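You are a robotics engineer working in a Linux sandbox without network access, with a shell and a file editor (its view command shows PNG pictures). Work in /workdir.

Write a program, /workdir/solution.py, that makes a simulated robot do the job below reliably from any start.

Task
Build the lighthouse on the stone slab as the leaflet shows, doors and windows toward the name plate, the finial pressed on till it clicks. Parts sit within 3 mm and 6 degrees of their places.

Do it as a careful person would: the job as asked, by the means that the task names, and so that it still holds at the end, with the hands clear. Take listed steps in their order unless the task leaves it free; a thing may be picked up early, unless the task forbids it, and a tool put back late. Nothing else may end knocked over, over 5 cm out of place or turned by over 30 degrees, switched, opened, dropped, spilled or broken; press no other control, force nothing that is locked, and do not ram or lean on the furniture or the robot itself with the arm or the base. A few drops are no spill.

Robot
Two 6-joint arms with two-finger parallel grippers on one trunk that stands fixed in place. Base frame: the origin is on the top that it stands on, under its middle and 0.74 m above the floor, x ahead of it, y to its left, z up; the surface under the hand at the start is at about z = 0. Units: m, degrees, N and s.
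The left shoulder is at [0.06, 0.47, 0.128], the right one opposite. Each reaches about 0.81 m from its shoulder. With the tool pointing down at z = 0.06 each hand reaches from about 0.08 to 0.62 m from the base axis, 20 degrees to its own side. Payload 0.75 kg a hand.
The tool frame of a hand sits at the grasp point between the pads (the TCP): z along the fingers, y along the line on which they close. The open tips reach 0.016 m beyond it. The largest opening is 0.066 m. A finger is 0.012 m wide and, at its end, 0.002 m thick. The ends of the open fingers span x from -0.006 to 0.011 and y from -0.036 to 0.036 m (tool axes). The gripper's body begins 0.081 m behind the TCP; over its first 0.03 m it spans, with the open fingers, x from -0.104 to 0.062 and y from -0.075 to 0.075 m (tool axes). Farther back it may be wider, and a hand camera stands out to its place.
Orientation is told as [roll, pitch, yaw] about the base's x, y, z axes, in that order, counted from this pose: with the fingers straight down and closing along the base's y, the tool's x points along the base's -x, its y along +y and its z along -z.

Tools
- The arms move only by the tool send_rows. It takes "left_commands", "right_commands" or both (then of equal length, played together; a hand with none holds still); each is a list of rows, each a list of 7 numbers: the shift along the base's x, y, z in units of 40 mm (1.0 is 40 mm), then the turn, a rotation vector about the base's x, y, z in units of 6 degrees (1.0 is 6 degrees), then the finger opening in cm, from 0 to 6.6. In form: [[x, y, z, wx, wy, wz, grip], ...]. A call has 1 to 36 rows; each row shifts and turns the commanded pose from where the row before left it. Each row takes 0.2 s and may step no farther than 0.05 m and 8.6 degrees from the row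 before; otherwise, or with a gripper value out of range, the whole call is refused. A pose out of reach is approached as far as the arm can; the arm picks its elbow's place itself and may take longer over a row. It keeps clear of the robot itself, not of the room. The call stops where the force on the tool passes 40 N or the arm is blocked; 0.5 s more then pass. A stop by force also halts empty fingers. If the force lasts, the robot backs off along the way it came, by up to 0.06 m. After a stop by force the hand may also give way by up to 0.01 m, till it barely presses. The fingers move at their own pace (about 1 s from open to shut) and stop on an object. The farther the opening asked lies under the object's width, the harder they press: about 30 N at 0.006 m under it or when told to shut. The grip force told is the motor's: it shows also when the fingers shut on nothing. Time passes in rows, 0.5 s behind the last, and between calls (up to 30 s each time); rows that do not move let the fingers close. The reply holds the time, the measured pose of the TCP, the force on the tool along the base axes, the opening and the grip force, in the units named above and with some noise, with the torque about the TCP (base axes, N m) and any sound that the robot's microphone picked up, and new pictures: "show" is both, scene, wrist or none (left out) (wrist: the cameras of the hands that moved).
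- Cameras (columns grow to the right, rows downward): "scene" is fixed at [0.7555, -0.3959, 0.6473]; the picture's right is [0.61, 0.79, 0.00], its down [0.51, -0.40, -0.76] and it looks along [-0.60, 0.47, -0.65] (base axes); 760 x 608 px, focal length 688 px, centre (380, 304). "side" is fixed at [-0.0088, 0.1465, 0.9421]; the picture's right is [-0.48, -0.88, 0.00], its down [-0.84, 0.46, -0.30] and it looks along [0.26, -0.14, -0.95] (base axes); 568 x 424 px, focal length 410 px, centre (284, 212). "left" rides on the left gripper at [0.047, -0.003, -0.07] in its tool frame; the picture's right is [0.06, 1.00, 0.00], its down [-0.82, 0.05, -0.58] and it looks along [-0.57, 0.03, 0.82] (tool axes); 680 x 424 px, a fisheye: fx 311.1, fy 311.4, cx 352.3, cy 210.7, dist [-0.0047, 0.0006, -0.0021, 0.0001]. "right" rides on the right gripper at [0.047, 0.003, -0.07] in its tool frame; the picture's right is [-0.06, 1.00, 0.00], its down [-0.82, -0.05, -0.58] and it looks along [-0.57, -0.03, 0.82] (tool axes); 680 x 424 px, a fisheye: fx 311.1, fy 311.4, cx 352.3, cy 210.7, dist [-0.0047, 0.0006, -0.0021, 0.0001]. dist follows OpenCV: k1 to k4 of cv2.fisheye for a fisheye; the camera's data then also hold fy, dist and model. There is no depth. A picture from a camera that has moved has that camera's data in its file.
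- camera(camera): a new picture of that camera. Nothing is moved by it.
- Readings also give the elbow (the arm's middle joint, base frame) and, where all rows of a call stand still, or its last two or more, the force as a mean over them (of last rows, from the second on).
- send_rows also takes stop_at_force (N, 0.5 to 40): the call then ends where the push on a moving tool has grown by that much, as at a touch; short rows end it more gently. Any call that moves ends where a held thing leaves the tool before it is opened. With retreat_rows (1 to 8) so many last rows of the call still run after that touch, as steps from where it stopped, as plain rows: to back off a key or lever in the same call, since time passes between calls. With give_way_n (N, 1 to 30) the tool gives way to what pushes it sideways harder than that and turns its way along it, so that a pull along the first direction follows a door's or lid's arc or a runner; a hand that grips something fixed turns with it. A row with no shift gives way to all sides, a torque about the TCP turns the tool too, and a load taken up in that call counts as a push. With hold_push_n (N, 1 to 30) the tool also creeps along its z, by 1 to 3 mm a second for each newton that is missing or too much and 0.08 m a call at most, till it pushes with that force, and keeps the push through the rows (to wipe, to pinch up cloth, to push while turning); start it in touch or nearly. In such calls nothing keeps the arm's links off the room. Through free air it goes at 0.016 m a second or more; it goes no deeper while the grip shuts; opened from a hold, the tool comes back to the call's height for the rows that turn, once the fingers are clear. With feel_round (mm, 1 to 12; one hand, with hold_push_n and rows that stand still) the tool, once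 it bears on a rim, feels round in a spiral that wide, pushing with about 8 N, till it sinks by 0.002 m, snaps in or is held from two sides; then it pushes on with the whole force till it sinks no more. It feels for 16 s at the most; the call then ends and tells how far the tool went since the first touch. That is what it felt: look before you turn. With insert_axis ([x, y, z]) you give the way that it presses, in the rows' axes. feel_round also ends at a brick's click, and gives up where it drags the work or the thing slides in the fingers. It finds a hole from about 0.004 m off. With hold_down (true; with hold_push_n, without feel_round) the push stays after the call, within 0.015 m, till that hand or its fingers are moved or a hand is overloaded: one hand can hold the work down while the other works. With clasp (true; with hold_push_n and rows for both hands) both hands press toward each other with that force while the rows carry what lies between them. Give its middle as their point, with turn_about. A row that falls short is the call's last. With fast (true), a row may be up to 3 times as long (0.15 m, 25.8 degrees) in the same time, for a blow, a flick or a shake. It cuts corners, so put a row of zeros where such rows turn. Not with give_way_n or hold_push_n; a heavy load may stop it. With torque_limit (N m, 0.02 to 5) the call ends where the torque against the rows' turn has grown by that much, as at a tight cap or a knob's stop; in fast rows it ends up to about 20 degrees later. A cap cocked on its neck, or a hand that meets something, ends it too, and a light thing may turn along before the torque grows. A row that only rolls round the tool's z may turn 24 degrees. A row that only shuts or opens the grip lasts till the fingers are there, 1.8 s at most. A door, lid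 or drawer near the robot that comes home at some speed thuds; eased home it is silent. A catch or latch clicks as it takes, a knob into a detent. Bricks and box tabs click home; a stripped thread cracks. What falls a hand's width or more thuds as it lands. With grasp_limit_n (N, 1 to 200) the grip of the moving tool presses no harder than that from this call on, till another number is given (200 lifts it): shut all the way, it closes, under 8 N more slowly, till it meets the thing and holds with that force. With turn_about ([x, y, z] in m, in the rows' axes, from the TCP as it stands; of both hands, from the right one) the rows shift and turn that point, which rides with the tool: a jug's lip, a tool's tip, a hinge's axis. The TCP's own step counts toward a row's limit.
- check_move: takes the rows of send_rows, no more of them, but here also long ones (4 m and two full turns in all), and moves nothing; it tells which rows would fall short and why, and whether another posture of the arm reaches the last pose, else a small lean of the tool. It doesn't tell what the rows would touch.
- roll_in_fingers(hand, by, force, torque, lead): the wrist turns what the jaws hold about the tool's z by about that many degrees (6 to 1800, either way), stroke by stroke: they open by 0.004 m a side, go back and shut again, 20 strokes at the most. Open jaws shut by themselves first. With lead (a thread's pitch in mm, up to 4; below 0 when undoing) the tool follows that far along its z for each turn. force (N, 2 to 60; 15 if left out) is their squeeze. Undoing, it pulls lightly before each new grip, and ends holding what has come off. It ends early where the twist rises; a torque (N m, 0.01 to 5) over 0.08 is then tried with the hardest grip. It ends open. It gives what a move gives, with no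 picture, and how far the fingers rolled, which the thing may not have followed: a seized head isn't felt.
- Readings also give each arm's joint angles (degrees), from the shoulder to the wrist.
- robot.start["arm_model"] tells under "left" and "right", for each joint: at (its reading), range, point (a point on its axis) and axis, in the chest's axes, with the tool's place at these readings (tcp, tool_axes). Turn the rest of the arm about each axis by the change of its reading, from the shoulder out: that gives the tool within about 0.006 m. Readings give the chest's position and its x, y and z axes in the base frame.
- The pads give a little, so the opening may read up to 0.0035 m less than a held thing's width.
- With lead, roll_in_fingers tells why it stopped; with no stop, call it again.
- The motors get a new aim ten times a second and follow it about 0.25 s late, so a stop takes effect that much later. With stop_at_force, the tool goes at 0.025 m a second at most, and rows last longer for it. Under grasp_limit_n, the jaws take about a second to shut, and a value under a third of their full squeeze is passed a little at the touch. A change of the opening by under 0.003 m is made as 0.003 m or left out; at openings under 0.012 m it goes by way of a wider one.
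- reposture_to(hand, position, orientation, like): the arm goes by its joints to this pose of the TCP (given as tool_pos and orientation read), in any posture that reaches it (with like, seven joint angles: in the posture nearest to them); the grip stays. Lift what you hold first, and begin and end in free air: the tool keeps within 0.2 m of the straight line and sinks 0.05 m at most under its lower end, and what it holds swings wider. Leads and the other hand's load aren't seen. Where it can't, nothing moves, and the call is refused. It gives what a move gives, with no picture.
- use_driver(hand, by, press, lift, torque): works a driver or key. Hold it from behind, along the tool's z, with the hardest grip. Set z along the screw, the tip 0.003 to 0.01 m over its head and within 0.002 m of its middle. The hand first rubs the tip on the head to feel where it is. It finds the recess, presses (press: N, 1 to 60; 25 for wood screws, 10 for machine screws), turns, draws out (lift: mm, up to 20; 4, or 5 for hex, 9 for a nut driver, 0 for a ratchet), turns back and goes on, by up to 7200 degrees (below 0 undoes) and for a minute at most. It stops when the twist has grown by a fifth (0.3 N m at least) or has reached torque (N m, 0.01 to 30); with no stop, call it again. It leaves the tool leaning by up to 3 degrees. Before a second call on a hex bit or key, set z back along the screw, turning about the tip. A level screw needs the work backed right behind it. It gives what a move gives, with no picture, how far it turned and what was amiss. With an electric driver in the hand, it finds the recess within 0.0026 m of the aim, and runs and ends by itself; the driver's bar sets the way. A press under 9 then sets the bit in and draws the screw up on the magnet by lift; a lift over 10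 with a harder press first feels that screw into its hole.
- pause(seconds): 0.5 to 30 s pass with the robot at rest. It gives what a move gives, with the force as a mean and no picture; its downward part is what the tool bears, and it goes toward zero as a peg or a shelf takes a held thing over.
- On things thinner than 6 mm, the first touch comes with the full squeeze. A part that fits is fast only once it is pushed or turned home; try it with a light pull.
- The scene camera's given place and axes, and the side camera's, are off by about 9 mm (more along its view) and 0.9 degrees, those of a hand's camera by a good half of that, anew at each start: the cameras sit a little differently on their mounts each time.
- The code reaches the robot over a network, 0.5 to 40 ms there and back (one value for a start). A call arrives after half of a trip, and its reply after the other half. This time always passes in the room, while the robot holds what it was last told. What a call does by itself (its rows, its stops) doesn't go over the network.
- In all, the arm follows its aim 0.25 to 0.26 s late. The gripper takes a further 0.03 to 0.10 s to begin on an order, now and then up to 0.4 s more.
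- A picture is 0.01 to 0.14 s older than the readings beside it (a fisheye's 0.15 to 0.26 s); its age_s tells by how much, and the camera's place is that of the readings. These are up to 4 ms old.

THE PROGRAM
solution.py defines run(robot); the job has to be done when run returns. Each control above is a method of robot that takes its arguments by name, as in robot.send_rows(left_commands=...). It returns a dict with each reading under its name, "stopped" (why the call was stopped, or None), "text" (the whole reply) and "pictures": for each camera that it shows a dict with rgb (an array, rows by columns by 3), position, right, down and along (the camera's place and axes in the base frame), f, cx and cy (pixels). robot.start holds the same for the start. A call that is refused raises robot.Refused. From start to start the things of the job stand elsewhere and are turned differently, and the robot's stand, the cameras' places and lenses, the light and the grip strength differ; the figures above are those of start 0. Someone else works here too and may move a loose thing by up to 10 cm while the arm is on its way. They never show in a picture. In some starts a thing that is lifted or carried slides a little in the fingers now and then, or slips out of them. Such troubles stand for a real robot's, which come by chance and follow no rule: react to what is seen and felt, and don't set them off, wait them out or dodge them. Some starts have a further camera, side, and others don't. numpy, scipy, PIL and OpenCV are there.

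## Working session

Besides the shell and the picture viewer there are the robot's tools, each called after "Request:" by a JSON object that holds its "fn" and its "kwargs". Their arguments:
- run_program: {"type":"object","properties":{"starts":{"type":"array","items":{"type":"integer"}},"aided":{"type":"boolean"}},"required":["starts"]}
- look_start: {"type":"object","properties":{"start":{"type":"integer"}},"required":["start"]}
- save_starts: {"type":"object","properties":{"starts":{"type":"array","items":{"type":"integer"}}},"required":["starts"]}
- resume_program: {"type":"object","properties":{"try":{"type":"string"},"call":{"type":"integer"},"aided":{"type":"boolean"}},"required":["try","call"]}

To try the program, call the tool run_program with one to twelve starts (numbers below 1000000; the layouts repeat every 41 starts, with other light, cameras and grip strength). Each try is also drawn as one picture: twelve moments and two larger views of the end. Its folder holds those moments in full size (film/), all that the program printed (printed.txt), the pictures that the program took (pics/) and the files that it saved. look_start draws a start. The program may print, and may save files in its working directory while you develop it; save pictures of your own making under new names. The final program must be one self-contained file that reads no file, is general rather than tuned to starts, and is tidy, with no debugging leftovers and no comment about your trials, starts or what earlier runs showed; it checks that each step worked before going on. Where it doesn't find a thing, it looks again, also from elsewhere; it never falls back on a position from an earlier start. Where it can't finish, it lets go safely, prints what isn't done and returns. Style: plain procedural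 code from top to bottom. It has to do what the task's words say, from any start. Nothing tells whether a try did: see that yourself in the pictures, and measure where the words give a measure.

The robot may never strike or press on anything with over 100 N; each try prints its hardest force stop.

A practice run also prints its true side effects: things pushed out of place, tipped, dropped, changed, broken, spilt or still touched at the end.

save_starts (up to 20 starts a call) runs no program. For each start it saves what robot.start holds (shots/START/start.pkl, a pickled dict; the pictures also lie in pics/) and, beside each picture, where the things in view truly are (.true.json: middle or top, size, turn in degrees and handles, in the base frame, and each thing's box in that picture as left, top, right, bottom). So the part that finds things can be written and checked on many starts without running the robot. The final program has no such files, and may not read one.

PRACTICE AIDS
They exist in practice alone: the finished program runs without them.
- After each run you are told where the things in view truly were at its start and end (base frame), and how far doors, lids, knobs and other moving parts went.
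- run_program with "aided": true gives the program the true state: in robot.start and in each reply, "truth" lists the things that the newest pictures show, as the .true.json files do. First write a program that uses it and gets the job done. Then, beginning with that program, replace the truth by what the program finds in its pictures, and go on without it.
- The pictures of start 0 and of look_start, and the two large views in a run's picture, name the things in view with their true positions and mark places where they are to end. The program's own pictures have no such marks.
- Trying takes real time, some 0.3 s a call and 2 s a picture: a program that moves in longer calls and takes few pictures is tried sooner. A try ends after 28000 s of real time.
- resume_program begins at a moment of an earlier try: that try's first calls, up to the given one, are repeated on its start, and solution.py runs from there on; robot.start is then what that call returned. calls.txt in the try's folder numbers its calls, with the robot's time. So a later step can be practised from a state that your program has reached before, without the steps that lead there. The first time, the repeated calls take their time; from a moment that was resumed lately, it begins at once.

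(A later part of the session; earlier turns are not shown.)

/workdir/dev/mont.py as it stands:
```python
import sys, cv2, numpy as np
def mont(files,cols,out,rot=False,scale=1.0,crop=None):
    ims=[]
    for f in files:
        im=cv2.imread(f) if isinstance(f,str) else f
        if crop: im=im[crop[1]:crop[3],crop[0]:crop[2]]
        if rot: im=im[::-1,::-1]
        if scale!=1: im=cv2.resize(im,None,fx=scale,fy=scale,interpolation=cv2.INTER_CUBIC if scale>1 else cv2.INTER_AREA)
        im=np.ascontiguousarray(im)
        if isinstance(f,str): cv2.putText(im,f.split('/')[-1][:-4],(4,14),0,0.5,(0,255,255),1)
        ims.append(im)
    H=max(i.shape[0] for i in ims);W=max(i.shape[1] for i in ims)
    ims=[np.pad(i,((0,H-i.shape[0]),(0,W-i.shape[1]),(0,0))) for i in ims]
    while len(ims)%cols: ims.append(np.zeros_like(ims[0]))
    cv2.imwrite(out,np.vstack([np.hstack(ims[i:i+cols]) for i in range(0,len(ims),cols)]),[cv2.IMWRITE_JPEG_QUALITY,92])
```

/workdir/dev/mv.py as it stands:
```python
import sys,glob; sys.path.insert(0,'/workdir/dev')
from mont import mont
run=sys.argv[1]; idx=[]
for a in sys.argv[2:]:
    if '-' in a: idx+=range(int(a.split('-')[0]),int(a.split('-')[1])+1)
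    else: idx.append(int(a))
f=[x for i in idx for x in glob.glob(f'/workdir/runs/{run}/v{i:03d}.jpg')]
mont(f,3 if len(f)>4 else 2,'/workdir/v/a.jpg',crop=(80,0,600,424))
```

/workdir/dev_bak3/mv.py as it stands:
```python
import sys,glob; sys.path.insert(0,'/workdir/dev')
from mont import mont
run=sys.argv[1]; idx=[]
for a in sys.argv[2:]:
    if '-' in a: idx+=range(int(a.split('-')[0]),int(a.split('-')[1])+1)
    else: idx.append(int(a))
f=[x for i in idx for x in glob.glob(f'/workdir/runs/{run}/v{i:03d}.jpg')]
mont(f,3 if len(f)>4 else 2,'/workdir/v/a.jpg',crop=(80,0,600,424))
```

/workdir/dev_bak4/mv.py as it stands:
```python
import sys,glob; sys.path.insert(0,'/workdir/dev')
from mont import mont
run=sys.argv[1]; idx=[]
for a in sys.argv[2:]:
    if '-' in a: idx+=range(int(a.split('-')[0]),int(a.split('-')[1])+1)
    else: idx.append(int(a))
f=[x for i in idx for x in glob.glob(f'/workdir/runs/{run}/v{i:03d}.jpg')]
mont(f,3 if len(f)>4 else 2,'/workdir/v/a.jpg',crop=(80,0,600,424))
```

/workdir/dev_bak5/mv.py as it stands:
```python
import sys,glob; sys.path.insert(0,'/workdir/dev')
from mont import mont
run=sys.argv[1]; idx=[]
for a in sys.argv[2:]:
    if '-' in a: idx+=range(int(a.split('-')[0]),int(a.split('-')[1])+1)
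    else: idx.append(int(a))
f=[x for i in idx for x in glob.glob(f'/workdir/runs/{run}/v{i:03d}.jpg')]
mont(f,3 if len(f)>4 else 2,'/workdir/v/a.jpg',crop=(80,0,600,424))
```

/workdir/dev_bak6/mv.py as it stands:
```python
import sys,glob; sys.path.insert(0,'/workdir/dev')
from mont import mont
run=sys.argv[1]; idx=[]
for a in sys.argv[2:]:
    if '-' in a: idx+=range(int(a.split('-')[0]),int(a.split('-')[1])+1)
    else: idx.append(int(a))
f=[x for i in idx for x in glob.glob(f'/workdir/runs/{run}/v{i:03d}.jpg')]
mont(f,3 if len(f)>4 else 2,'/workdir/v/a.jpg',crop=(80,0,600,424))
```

```bash
cd /workdir && for r in 2014 3028 4021 6020; do echo == $r; grep -n "adopt finial" runs/027_start$r/log.txt | cut -c1-150; grep -A7 -m1 "^PLAN finial" runs/027_start$r/log.txt | cut -c1-200; done; grep -v "^      s " runs/027_start1013/log.txt | awk '/^  V35 /{g=1} /^  V49 /{f=1} g&&!f' | cut -c1-220
```

```text
== 2014
24:    adopt finial 0.00>0.65 [ 330.3 -188.7   15.5] up1.0 err[ 4.3 -2.7 -0.5] tilt0
515:    adopt finial 0.65>0.61 [ 330.8 -185.2   15.5] up1.0 err[ 4.8  0.8 -0.5] tilt0
521:    adopt finial 0.61>0.60 [ 330.5 -185.4   15.5] up1.0 err[ 4.5  0.6 -0.5] tilt0
PLAN finial right 5.6 pick 40 place 40 w14 open24 to [328.1  48.3 236.8]
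  travel finial => True w65.8 q[-10.   1.  71.   2. 108. -11.] 0.1s
  travel finial => True w66.0 q[  23.   19.  110.   52.   56. -110.] 0.1s
    adopt finial 0.65>0.61 [ 330.8 -185.2   15.5] up1.0 err[ 4.8  0.8 -0.5] tilt0
  V85 r t983 c643 hand[ 0.2 -0.7 -0.6 -0.1  0.1  0.1] part[ -0.7   2.5   0.7   0.    0.  -20.2] 0.60/51 base 0.19/60 err[ 4.8  0.8 -0.5] tilt0  3.4s
  close_on finial => False  3.7s
  carry finial => True  9.3s
PLAN finial right 5.6 pick 40 place 40 w14 open24 to [328.8  46.7 236.8]
== 3028
23:    adopt finial 0.00>0.64 [ 326.3 -171.4   15.5] up1.0 err[ 1.3  2.6 -0.5] tilt0
524:    adopt finial 0.64>0.47 [ 326.7 -168.6   15.5] up1.0 err[ 1.7  5.4 -0.5] tilt0
PLAN finial right 5.6 pick 40 place 40 w14 open24 to [291.4  57.6 236.7]
  travel finial => True w65.9 q[ -9.   0.  71.  -5. 106. -12.] 0.1s
  travel finial => True w65.9 q[  25.   19.  110.   54.   54. -104.] 0.1s
    adopt finial 0.64>0.47 [ 326.7 -168.6   15.5] up1.0 err[ 1.7  5.4 -0.5] tilt0
  V90 r t1067 c665 hand[-0.4  0.  -0.1 -0.1 -0.1 -0.1] part[-0.5  2.3  0.5 -0.   0.  15.2] 0.60/47 base 0.40/54 err[ 1.7  5.4 -0.5] tilt0  3.2s
  close_on finial => False  3.5s
  carry finial => True  8.0s
PLAN finial right 5.6 pick 40 place 40 w14 open24 to [291.6  56.1 236.7]
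== 4021
23:    adopt finial 0.00>0.65 [ 277.6 -167.9   15.5] up1.0 err[-4.4  6.1 -0.5] tilt0
430:    adopt finial 0.66>0.62 [ 279.3 -167.9   15.5] up1.0 err[-2.7  6.1 -0.5] tilt0
PLAN finial right 5.6 pick 40 place 40 w14 open24 to [306.2  40.8 236.9]
  travel finial => True w65.6 q[ -8.   0.  71.  -6. 105.  -4.] 0.1s
  travel finial => True w65.9 q[  31.   12.  120.   56.   47. -108.] 0.1s
    adopt finial 0.66>0.62 [ 279.3 -167.9   15.5] up1.0 err[-2.7  6.1 -0.5] tilt0
  V86 r t928 c564 hand[-0.3  0.2 -0.5  0.   0.1  0. ] part[ -0.2   2.9   0.6  -0.   -0.  -16.7] 0.62/48 base 0.29/24 err[-2.7  6.1 -0.5] tilt0  3.4s
  close_on finial => False  3.8s
  carry finial => True  9.8s
PLAN finial right 5.6 pick 40 place 40 w14 open24 to [306.6  39.  236.8]
== 6020
25:    adopt finial 0.00>0.61 [ 273.5 -182.6   15.5] up1.0 err[-2.5 -4.6 -0.5] tilt0
442:    adopt finial 0.63>0.62 [ 274.6 -180.6   15.5] up1.0 err[-1.4 -2.6 -0.5] tilt0
PLAN finial left 5.5 pick 40 place 40 w14 open24 to [292.6 109.3 237.1]
  travel finial => True w65.6 q[-70.  54.  52.  -8.  35.  19.] 0.2s
    adopt finial 0.63>0.62 [ 274.6 -180.6   15.5] up1.0 err[-1.4 -2.6 -0.5] tilt0
  V83 l t842 c559 hand[ 0.6 -2.  -0.1  0.  -0.1  0. ] part[ 1.2  2.8  0.8  0.   0.1 15.4] 0.67/54 base 0.00/0 err[-1.4 -2.6 -0.5] tilt0  2.4s
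  close_on finial => False  2.7s
  carry finial => True  5.8s
PLAN finial left 5.5 pick 40 place 40 w14 open24 to [293.7 109.2 237.1]
  travel finial => True w65.6 q[-70.  54.  52.  -9.  37.  20.] 0.0s
  V35 l t430 c249 hand[ 1.2  1.  -2.   0.4 -0.2 -0.1] part[ 0.4  0.9 -0.   0.  -0.   2.6] 0.61/240 base 0.42/268 REL[ 0.4  0.1 -0.1  0.   0.   0.4] err[ 2.9 -0.9  0.1] tilt0 yaw0  0.9s
  look_at door drum => None  1.2s
PLAN wide red drum left 6.0 pick 30 place 30 w53 open63 to [372.9  34.8  60.3]
  travel wide red drum => True w64.5 q[-71.  -2. 126.  38.  51. -85.] 0.1s
  V36 l t445 c253 hand[ 0.1 -0.7  2.2 -0.1  0.1 -0.1] part[-0.1 -0.3 -0.  -0.   0.  -0.1] 0.45/267 base 0.00/0 err[ 3.6 -0.8 -0.2] tilt0  1.9s
  V37 l t451 c259 hand[ 0.1 -0.8 -0.4  0.   0.   0.1] part[ 0.1 -0.3 -0.  -0.   0.   0. ] 0.40/249 base 0.00/0 err[ 3.7 -1.1 -0.2] tilt0  0.9s
  close_on wide red drum => True  3.1s
    !! c 264 ['stopped in row 1 (left hand): the held thing left the tool; the commanded pose is now the measured one']
  V38 l t458 c265 hand[ 0.1 -0.2  0.3 -0.1  0.   0.1] part[ 0.1 -0.2  0.3 -0.1  0.   0.1] 0.06/241 base 0.00/0 err[ 4.1  1.7 34.1] tilt0 ['LOST wide red drum'] 2.6s
    !! DROPPED wide red drum 0.0
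  travel wide red drum => True w0.0 q[-65.  39.  63.  31.  68. -69.] 0.1s
  V39 l t469 c269 hand[-0.8 -0.   0.8  0.1 -0.4  0.1]  0.7s
  fit_in wide red drum => False w0.0 q[-65.  39.  63.  31.  68. -69.] 0.9s
  V40 l t474 c273 hand[-0.1 -0.   0.   0.  -0.   0. ]  0.4s
  see_on_seat wide red drum => None w66.0 q[-65.  39.  57.  30.  75. -65.] 1.3s
  carry wide red drum => True  9.4s
  travel wide red drum => True w66.0 q[-66.  39.  49.   1.  94. -62.] 0.0s
    adopt wide red drum 0.00>0.57 [250.1 237.4  27. ] up1.0 err[ 4.1 -1.6  0. ] tilt0
  V41 l t479 c276 hand[-0.4  0.5  0.1 -0.1  0.6 -0.1] part[-120.2  204.5 -100.2   -0.1    0.3   -3.2] 0.58/133 base 0.63/165 err[ 4.1 -1.6  0. ] tilt0  2.9s
  look_at wide red drum => None  3.0s
PLAN wide red drum left 6.0 pick 30 place 30 w53 open63 to [373.7  32.9  60.6]
  travel wide red drum => True w66.0 q[-72.  -1. 126.  39.  51. -87.] 0.1s
  V42 l t494 c280 hand[ 0.4 -0.1 -0.3 -0.1 -0.  -0. ] part[-1.1  0.5 -0.1 -0.   0.1 -0.1] 0.45/269 base 0.00/0 err[ 3. -1. -0.] tilt0  2.4s
  V43 l t500 c286 hand[ 0.2 -0.5 -0.5 -0.   0.  -0. ] part[ 0.1 -0.1 -0.  -0.   0.  -0. ] 0.41/251 base 0.00/0 err[ 3.1 -1.2 -0.1] tilt0  0.7s
  close_on wide red drum => True  3.4s
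    !! c 290 ['stopped in row 4 (left hand): the held thing left the tool; the commanded pose is now the measured one']
    !! DROPPED wide red drum 0.024
    adopt wide red drum 0.00>0.48 [246.6 242.2  26.9] up1.0 err[ 3.6 -1.8 -0.1] tilt0
  V44 l t508 c292 hand[ 0.2 -0.2  0.3  0.1 -0.   0. ] part[ -0.5  -1.  -31.6  -0.9  -0.5  -0.1] 0.47/239 base 0.50/102 err[ 3.6 -1.8 -0.1] tilt0  2.2s
  V45 l t514 c296 hand[ 0. -0.  0.  0.  0. -0.] part[-0.   0.   0.   0.   0.  -0.1] 0.47/270 base 0.00/0 err[ 3.6 -1.9 -0.1] tilt0  0.8s
  see_on_seat wide red drum => None w66.0 q[-69.  -3. 125.  37.  52. -80.] 1.6s
  carry wide red drum => True  8.6s
PLAN wide red drum left 6.0 pick 30 place 31 w53 open63 to [373.   33.9  60.6]
  travel wide red drum => True w66.0 q[-72.  -3. 127.  39.  51. -87.] 0.0s
  V46 l t520 c299 hand[-0.3 -0.1 -0.2 -0.1  0.  -0.1] part[ 0.3 -0.   0.  -0.1 -0.1 -0. ] 0.46/256 base 0.00/0 err[ 3.8 -1.8 -0.1] tilt0  1.8s
  V47 l t526 c305 hand[ 0.2 -0.4 -0.1 -0.1  0.  -0. ] part[-0.  -0.1 -0.  -0.  -0.  -0.1] 0.41/249 base 0.00/0 err[ 3.8 -1.9 -0.1] tilt0  0.7s
  close_on wide red drum => True  2.8s
  V48 l t541 c323 hand[ 0.1  0.1  0.2  0.1 -0.   0. ] part[ 0.2  0.3  0.6  0.2 -0.5  0. ] 0.47/296 base 0.00/0 err[ 3.8 -2.1  0.2] tilt0  1.7s
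  travel wide red drum => True w50.3 q[-65.  39.  63.  31.  69. -68.] 0.1s
```

```bash
cd /workdir && grep -v "^      s " runs/027_start5019/log.txt | awk '/^  V12 /{g=1} /^  V30 /{f=1} g&&!f' | cut -c1-220; python3 dev/mv.py 027_start5019 14-17 21-25
```

```text
  V12 l t198 c83 hand[-0.1  0.   0.   0.  -0.   0. ] part[-0.1 -0.  -0.   0.   0.  -0. ] 0.64/347 base 0.61/186 REL[-0.1 -0.1 -0.1  0.   0.  -0.3] err[ 6.7  1.3 -0. ] tilt0 yaw0  0.9s
  see_on_seat cottage => None w65.3 q[-66.  41.  65.  29.  64. -70.] 2.1s
  carry cottage => True  14.5s
PLAN roof right 5.7 pick 30 place 30 w60 open66 to [377.8  21.3  48.2]
  travel roof => True w65.3 q[ -9.   1.  71.  -1. 109.  -7.] 0.1s
  travel roof => True w66.0 q[ 71.   5. 120. -40.  52.  93.] 0.1s
  V13 r t223 c89 hand[ 1.9 -0.   0.8 -0.   0.1  0.1] part[-0.3  1.4  0.   0.1 -0.  -0. ] 0.66/172 base 0.00/0 err[ 7.6  0.4 -0.6] tilt0  1.4s
  V14 r t230 c96 hand[-0.2 -0.2  0.3 -0.   0.1  0. ] part[-0.1 -0.1 -0.  -0.  -0.  -0.1] 0.59/216 base 0.00/0 err[ 7.6  0.2 -0.6] tilt0  0.4s
  close_on roof => True  2.3s
    !! c 101 ['stopped in row 1 (right hand): the held thing left the tool; the commanded pose is now the measured one']
  V15 r t236 c102 hand[ 0.1  0.2  0.1  0.  -0.1 -0. ] part[ 0.2  0.2  0.1  0.  -0.1 -0. ] 0.01/149 base 0.00/0 err[ 7.   1.6 27.7] tilt0 ['LOST roof'] 2.4s
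    !! DROPPED roof 0.0
  travel roof => True w0.0 q[ 67.  53.  42. -32.  77.  74.] 0.1s
  V16 r t249 c107 hand[-2.3  1.3 -1.8  0.2 -0.2 -0.2]  0.8s
  fit_in roof => False w0.0 q[ 67.  53.  42. -32.  77.  74.] 1.0s
  V17 r t254 c111 hand[-0.1 -0.   0.   0.  -0.  -0. ]  0.5s
  see_on_seat roof => None w65.9 q[ 67.  53.  34. -31.  85.  70.] 1.3s
  carry roof => True  7.5s
  travel roof => True w65.9 q[ 78.  45.  48. -17.  87.  78.] 0.1s
    adopt roof 0.00>0.64 [ 268.1 -219.3   20.5] up1.0 err[ 7.1  0.7 -0.5] tilt0
  V18 r t260 c114 hand[-0.1  0.7 -0.1 -0.   0.3  0.1] part[-106.5 -241.7  -87.7    1.    -0.1 -175.6] 0.64/91 base 0.62/196 err[ 7.1  0.7 -0.5] tilt0  4.4s
  look_at roof => None  4.6s
PLAN roof right 5.8 pick 30 place 30 w60 open66 to [377.4  21.6  48.3]
  travel roof => True w65.9 q[ 70.   5. 121. -40.  51.  92.] 0.1s
  V19 r t274 c118 hand[ 0.9 -1.2  1.2 -0.   0.  -0.1] part[-0.   0.6 -0.   0.1 -0.  -0.2] 0.65/173 base 0.00/0 err[ 7.1  1.2 -0.6] tilt0  3.8s
  V20 r t283 c124 hand[ 0.2  0.2 -0.3 -0.1  0.1  0. ] part[ 0.1  0.1 -0.   0.  -0.  -0. ] 0.60/213 base 0.00/0 err[ 7.2  1.3 -0.6] tilt0  0.4s
  close_on roof => True  4.5s
  V21 r t288 c130 hand[ 0.2 -0.   0.1  0.  -0.  -0. ] part[ 0.7  0.1  0.5  0.1 -1.5 -0. ] 0.58/184 base 0.00/0 err[ 7.8  1.1 -0.1] tilt1  1.2s
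    !! c 131 ['stopped in row 14 (right hand): the held thing left the tool; the commanded pose is now the measured one']
    !! DROPPED roof 0.032
  travel roof => False w32.0 q[ 67.  21.  96. -38.  58.  85.] 0.1s
  fit_in roof => False w32.0 q[ 67.  21.  96. -38.  58.  85.] 0.1s
    !! MOVED dome [ 324. -110.   22.] [ 331. -102.   22.] tilt 0 since V 21
  V22 r t298 c135 hand[-0.  0. -0. -0. -0. -0.]  2.4s
  see_on_seat roof => None w65.6 q[ 67.  19.  92. -35.  64.  80.] 3.5s
  carry roof => True  9.9s
  travel roof => True w65.6 q[69. 16. 85. -3. 83. 69.] 0.0s
    adopt roof 0.00>0.36 [ 303.9 -147.4   20.5] up1.0 err[ 7.9  0.6 -3.5] tilt14
  V23 r t305 c138 hand[ 0.  -0.  -0.4  0.1  0.   0.1] part[ -9.7 -18.1 -73.4  -3.7   1.7 179.7] 0.35/103 base 0.64/27 err[ 7.9  0.6 -3.5] tilt14  3.4s
  look_at roof => None  3.5s
PLAN roof right 5.8 pick 30 place 30 w46 open56 to [377.2  20.9  48.2]
  travel roof => True w65.6 q[ 41.  14. 110.  33.  45. -73.] 0.1s
  V24 r t320 c142 hand[-1.3 -0.8 -0.3 -0.  -0.  -0.1] part[ 0.8  1.2  0.2 -0.  -0.  -1.2] 0.35/172 base 0.63/185 err[ 8.7  1.8 -3.3] tilt14  4.1s
  V25 r t330 c149 hand[ 0.1  0.  -0.1  0.   0.  -0. ] part[ 0.1 -0.1  0.1 -0.  -0.  -0. ] 0.21/216 base 0.59/171 err[ 8.7  1.6 -3.2] tilt14  4.4s
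  close_on roof => True  8.8s
    !! SLID roof [  2.8  -0.8   2.9   0.3 -14.1  -0.4]
  V26 r t340 c156 hand[ 0.1 -0.1  0.  -0.   0.   0. ] part[  2.9  -0.9   2.9   0.3 -14.2  -0.4] 0.57/206 base 0.62/168 err[ 7.3  0.6 -0.7] tilt13  3.1s
  travel roof => True w45.5 q[ 48.  50.  48.  28.  72. -44.] 0.2s
  V27 r t352 c160 hand[-0.3  0.1  0.2  0.  -0.1 -0. ] part[-0.4 -0.   0.2 -0.1  0.1  0.1] 0.56/205 base 0.68/107 REL[ 0.9 -1.6 36.6 -0.3  1.1  0.1] err[ 6.4  0.7 -0. ] tilt1  1.6s
  V28 r t356 c164 hand[ 0.2 -0.  -0.3 -0.1  0.   0. ] part[ 0.2 -0.  -0.4  0.   0.1  0. ] 0.53/206 base 0.50/74 REL[-0.2 -0.3 16.  -0.2  0.6 -0.4] err[6.2 1.  0.4] tilt1  1.7s
  V29 r t369 c180 hand[ 0.   0.1 -0.1  0.  -0.  -0. ] part[ 0.1  0.   0.1 -0.4 -0.3  0.1] 0.56/206 base 0.71/69 REL[-0.1 -0.2  1.1 -0.1  0.1 -0.5] err[6.5 0.8 0.5] tilt0  1.5s
  fit_in roof => True w45.5 q[ 48.  51.  53.  30.  65. -47.] 5.3s
```

View /workdir/v/a.jpg

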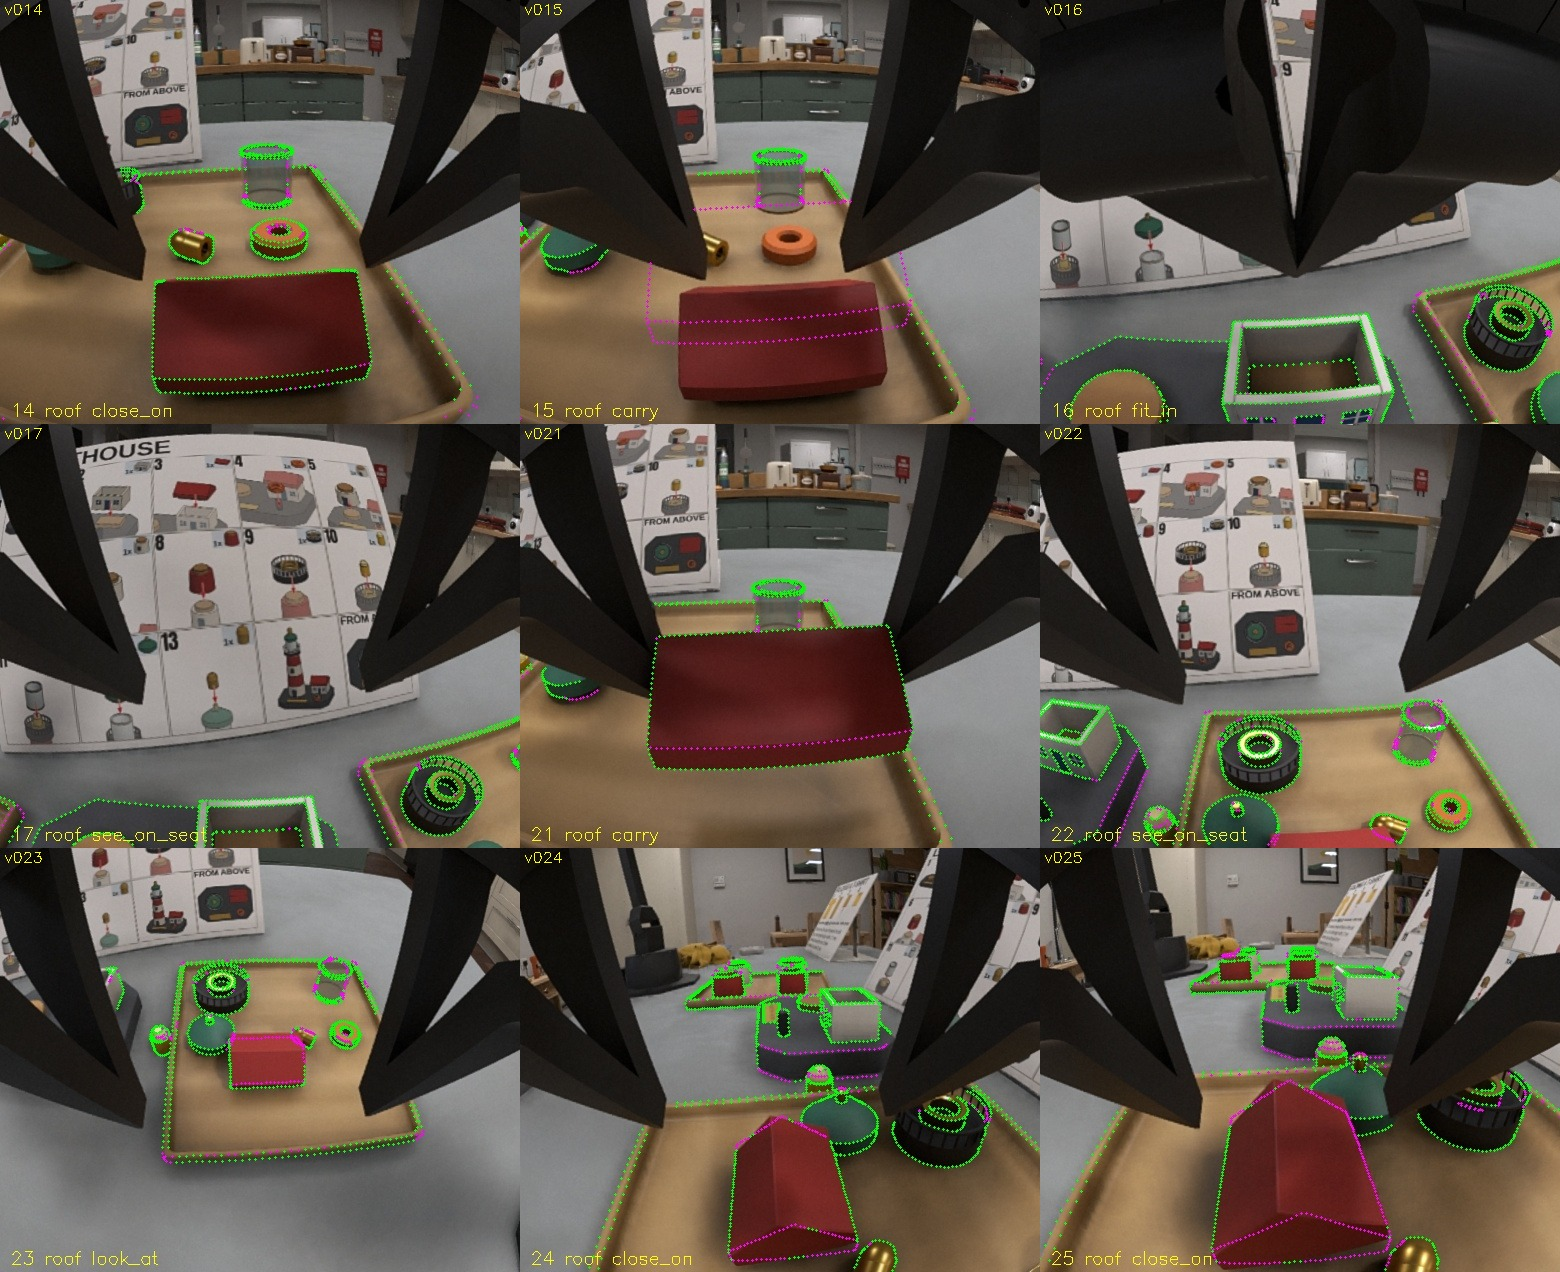

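```bash
cd /workdir/dev && cat p3_fit.py; sed -n 1,75p p2_vision.py; grep -n "pitch\|PITCH\|attitudes" p*.py t_*.py x_*.py | cut -c1-140
```

```text
# ---------------------------------------------------------------- fitting shapes to pictures

def middle(body):
    return apply(body["T"], (body["shape"]["low"] + body["shape"]["high"]) / 2)


def size_of(body):
    return np.linalg.norm(body["shape"]["high"] - body["shape"]["low"])


def expected_edges(view, chosen, others, spacing=4.0):
    """Visible edge points of the chosen bodies, each with the colour steps expected across it."""
    eye, focal = view["T"][:3, 3], view["focal"][0]
    bodies = chosen + others + [dict(shape=form, T=view["T"] @ T) for form, T in view["fingers"]]
    owner, local, points, tangents = [], [], [], []
    for i, body in enumerate(chosen):
        gap = np.clip(spacing * np.linalg.norm(middle(body) - eye) / focal, size_of(body) / 60, size_of(body) / 18)
        p, t = outline(body["shape"], apply(inverse(body["T"]), eye), gap)
        owner.append(np.full(len(p), i)), local.append(p)
        points.append(apply(body["T"], p)), tangents.append(t @ body["T"][:3, :3].T)
    owner, local, points, tangents = map(np.concatenate, (owner, local, points, tangents))
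    pixel = project(view, points)
    along = project(view, points + 1e-4 * tangents) - pixel
    distance = np.linalg.norm(points - eye, axis=1)
    normal = unit(along[:, ::-1] * [1, -1])
    keep = np.nonzero(in_sight(view, pixel + 3 * normal) & in_sight(view, pixel - 3 * normal)
                      & (np.linalg.norm(along, axis=1) * distance / focal > 0.25e-4))[0]

    def across(offsets):
        rays = rays_of(view, pixel[keep, None] + offsets[:, None] * normal[keep, None]).reshape(-1, 3)
        depth, facing, paint, index = cast(bodies, eye, rays)
        shaped = (len(keep), len(offsets))
        return depth.reshape(shaped), shade(paint, facing).reshape(*shaped, 3) @ OPPONENT, index.reshape(shaped)

    depth, colour, index = across(np.array([-0.4, 0.4]))
    keep = keep[(depth.max(1) > distance[keep] * (1 - 1.5 / focal)) & (index == owner[keep, None]).any(1)
                & (np.linalg.norm(colour[:, 1] - colour[:, 0], axis=1) > 15)]
    colour = across(np.arange(-3.5, 4))[1]
    sharp, soft = (gaussian_filter1d(colour, blur, axis=1, mode="nearest") for blur in (0.9, np.hypot(0.9, view["bleed"])))
    steps = np.diff(edge_tones(np.concatenate([sharp[..., :1], soft[..., 1:]], -1), soft[..., 0]), axis=1) * TAPER
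    return dict(owner=owner[keep], local=local[keep], pixel=pixel[keep], normal=normal[keep], steps=steps)


def edge_merit(view, edges, pixel, reach):
    """How well the picture shows each expected edge, for shifts of up to reach pixels across it.
    The step in brightness may differ from the expected one by what a shadow makes."""
    offsets = np.arange(-reach - 3.5, reach + 4)
    grid = pixel[..., None, :] + offsets[:, None] * edges["normal"][:, None]
    tangent = edges["normal"][:, None, ::-1] * [1, -1]
    colour = (sample(view["tones"], grid + 0.8 * tangent) + sample(view["tones"], grid - 0.8 * tangent)) / 2
    seen = np.lib.stride_tricks.sliding_window_view(np.diff(colour, axis=-2), 7, axis=-2)
    size = np.linalg.norm(edges["steps"], axis=(1, 2))[:, None] + 1e-6
    light, expected = seen[..., 0, :] @ SHARP_STEP, edges["steps"][:, None, :, 0] @ SHARP_STEP
    shadow = (light - expected).clip(-SHADOW_STEP, SHADOW_STEP)
    strength = np.einsum("...ndck,nkc->...nd", seen, edges["steps"]) + shadow * light
    strength = strength / np.sqrt(size ** 2 + 2 * shadow * expected + shadow ** 2 + 1e-4)
    likeness = strength / (np.sqrt(np.einsum("...ck,...ck,k->...", seen, seen, TAPER[:, 0])) + 1e-6)
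    merit = likeness.clip(0, 1) ** 3 * strength.clip(0) / (np.abs(strength) + 0.045 + 0.15 * size)
    return strength, merit * in_sight(view, grid[..., 3:-4, :])


def matched_edges(view, chosen, others, reach):
    """The expected edges with the place where each is found in the picture and how convincingly."""
    factor = max(1, reach // 4)
    view, reach = shrunk(view, factor), reach // factor
    edges = expected_edges(view, chosen, others, 4.0 if reach < 5 else 7.0)
    strength, merit = edge_merit(view, edges, edges["pixel"], reach + 1)
    before, here, after = strength[:, :-2], strength[:, 1:-1], strength[:, 2:]
    shifts = np.arange(-reach, reach + 1)
    merit = merit[:, 1:-1] * ((here >= before) & (here > after))
    at = np.arange(len(merit)), (merit * np.exp(-0.7 * (shifts / reach) ** 2)).argmax(1)
    shift = shifts[at[1]] + (0.5 * (after - before)[at] / ((2 * here - before - after)[at].clip(1e-6))).clip(-0.5, 0.5)
    return dict(edges, found=(edges["pixel"] + shift[:, None] * edges["normal"] + 0.5) * factor - 0.5, merit=merit[at])


def edge_errors(view, body, edges, mine):
    """Distances (pixels) of a body's edges from the found ones, and their slopes by a step in the body's own axes."""
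    points = apply(body["T"], edges["local"][mine])
    pixels = project(view, points + 1e-5 * np.vstack([np.zeros(3), body["T"][:3, :3].T])[:, None])
    errors = ((pixels - edges["found"][mine]) * edges["normal"][mine]).sum(-1)
    slope = (errors[1:] - errors[0]).T / 1e-5
    return errors[0], np.c_[slope, np.cross(edges["local"][mine], slope)]


def model_error(view, body):
    """Covariance of the error with which one picture shows a body's pose, however many edges it has."""
    ray = (middle(body) - view["T"][:3, 3]) @ body["T"][:3, :3]
    pixel = np.linalg.norm(ray) / view["focal"][0]
    cov = np.diag(np.repeat([0.1 * MM + 0.15 * pixel, (0.2 * MM + 0.4 * pixel) / size_of(body)], 3) ** 2)
    cov[:3, :3] += np.outer(ray, ray) * ((0.1 * MM + 0.4 * pixel) / size_of(body)) ** 2
    return cov


def fit(view, chosen, others, movers, cov, reaches, hand=None, matches=None):
    """Shift the movers (whose poses have the covariance cov, in their own axes) till the chosen bodies' edges lie on those
    in the picture; the camera rides on hand. Notes in each chosen body how many of its edges were in sight and what share
    of them was found. Returns the step taken and the covariance after it."""
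    origins, step = [mover["T"] for mover in movers], np.zeros(len(cov))
    rows = {id(mover): slice(6 * k, 6 * k + 6) for k, mover in enumerate(movers)}
    for reach in reaches:
        edges, matches = matches or matched_edges(view, chosen, others, reach), None
        for tolerance in np.maximum(reach * np.array([1.0, 0.6, 0.35, 0.25]), 0.6):
            H, g = np.zeros_like(cov), np.zeros(len(cov))
            for i, body in enumerate(chosen):
                mine = edges["owner"] == i
                if not mine.any():
                    continue
                error, J = edge_errors(view, body, edges, mine)
                weight = 4 * edges["merit"][mine] ** 2 / (1 + (error / tolerance) ** 2) ** 2 / max(1, reach / 3) ** 2
                h = J.T @ (J * weight[:, None])
                soften = np.linalg.inv(np.eye(6) + h @ model_error(view, body))
                link = np.zeros((6, len(cov)))
                link[:, rows[id(body)]] = np.eye(6)
                if hand is not None:
                    link[:, rows[id(hand)]] = -adjoint(inverse(hand["T"]) @ body["T"])
                H, g = H + link.T @ soften @ h @ link, g + link.T @ soften @ J.T @ (weight * error)
            after = np.linalg.solve(np.eye(len(cov)) + cov @ H, cov)
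            step = after @ (H @ step - g)
            for mover, origin in zip(movers, origins):
                mover["T"] = origin @ nudged(np.eye(4), step[rows[id(mover)]])
            if hand is not None:
                view["T"] = hand["T"] @ hand["mount"]
    for i, body in enumerate(chosen):
        mine = edges["owner"] == i
        support = edges["merit"][mine] * np.exp(-0.5 * edge_errors(view, body, edges, mine)[0] ** 2)
        body.update(edges=len(support), support=support.sum() / max(1, len(support)), matches=edges)
    return step, (after + after.T) / 2


def spread(T, sigma, frame=None):
    """Covariance, in the own axes of T, of errors with these sizes along and about the axes of a frame, or else of the base."""
    lever = adjoint(inverse(pose(T[:3, 3]) if frame is None else frame) @ T)
    return lever @ np.diag(np.square(sigma)) @ lever.T


# ---------------------------------------------------------------- geometry

def rot(w):
    """Rotation matrix of a rotation vector (radians)."""
    return cv2.Rodrigues(np.asarray(w, float))[0]


def rotvec(R):
    return Rotation.from_matrix(R).as_rotvec()


def unit(v):
    return v / (np.linalg.norm(v, axis=-1, keepdims=True) + 1e-12)


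def pose(p=(0, 0, 0), R=np.eye(3)):
    T = np.eye(4)
    T[:3, :3], T[:3, 3] = R, p
    return T


def upright(x, y, z, yaw=0.0):
    return pose((x, y, z), rot([0, 0, yaw]))


def apply(T, points):
    return np.asarray(points) @ T[:3, :3].T + T[:3, 3]


def inverse(T):
    return pose(-T[:3, :3].T @ T[:3, 3], T[:3, :3].T)


def nudged(T, step):
    """T shifted by step[:3] and turned about its own origin by step[3:], in base axes."""
    return pose(T[:3, 3] + step[:3], rot(step[3:]) @ T[:3, :3])


def difference(T, origin):
    """The step that takes origin to T."""
    return np.r_[T[:3, 3] - origin[:3, 3], rotvec(T[:3, :3] @ origin[:3, :3].T)]


def adjoint(T):
    """How a small step of a frame, in its own axes, shows in a frame that rides on it at T."""
    back = T[:3, :3].T
    return np.block([[back, back @ np.cross(np.eye(3), T[:3, 3]).T], [np.zeros((3, 3)), back]])


def raised(T, height):
    return pose(height * UP) @ T


def yaw_of(T):
    return np.arctan2(T[1, 0] - T[0, 1], T[0, 0] + T[1, 1])


def angle_between(a, b):
    return np.arccos(np.clip(unit(a) @ unit(b), -1, 1))


def wrap(angle, period=2 * np.pi):
    return (angle + period / 2) % period - period / 2


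# ---------------------------------------------------------------- solids and rays

def lathe(rows, at=(0, 0)):
    """A turned solid. Rows are (radius, height, paint up to the next row) in mm, outside first, going up."""
    profile = np.array([row[:2] for row in rows], float) * MM
    return dict(profile=profile, at=np.array([*at, 0.0]) * MM, hull=ConvexHull(profile).equations,
                paint=np.array([PAINTS.index(row[2]) for row in rows[:-1]]))

p4_models.py:75:PITCHES = (0, 90, 180)
p6_world.py:9:                         pitches=(0, 90) if name == "finial" else (0,)) for name, form in SHAPES.items()}
p6_world.py:91:            arm["holds"].update(known=False, score=0, pitches=PITCHES)
p8_search.py:93:def attitudes(thing, pitch):
p8_search.py:94:    """Poses over the origin in which a thing may rest: standing (pitch 0), lying (90) or upside down (180)."""
p8_search.py:95:    high, R = thing["shape"]["high"], about("y", pitch * DEG)
p8_search.py:96:    rest = pose((high[0] if pitch == 90 else high[2] / 2) * UP - R[:, 2] * high[2] / 2, R)
p8_search.py:97:    if pitch == 90 or thing["name"] == "slab":
p8_search.py:155:    for pitch in thing["pitches"]:
p8_search.py:157:                   for spot in spots for way in attitudes(thing, pitch)]
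p8_search.py:287:            thing["pitches"] = PITCHES
p9_task.py:54:def rests_for(world, part, pitch):
p9_task.py:65:    ways = attitudes(part, 90) if pitch else [upright(0, 0, 0, yaw * DEG) for yaw in range(0, 360, 30)]
p9_task.py:136:    pitches = (0,) if part["T"][2, 2] > 0.9 else (0, 90)
p9_task.py:137:    rests = [rests for pitch in pitches for rests in rests_for(world, part, pitch)]
p9_task.py:242:        part.update(known=False, score=0, pitches=PITCHES)
t_plan.py:16:            for way in attitudes(part,90)[::6]:
t_servo.py:8:    for tag in('pitch','side','down'):
```

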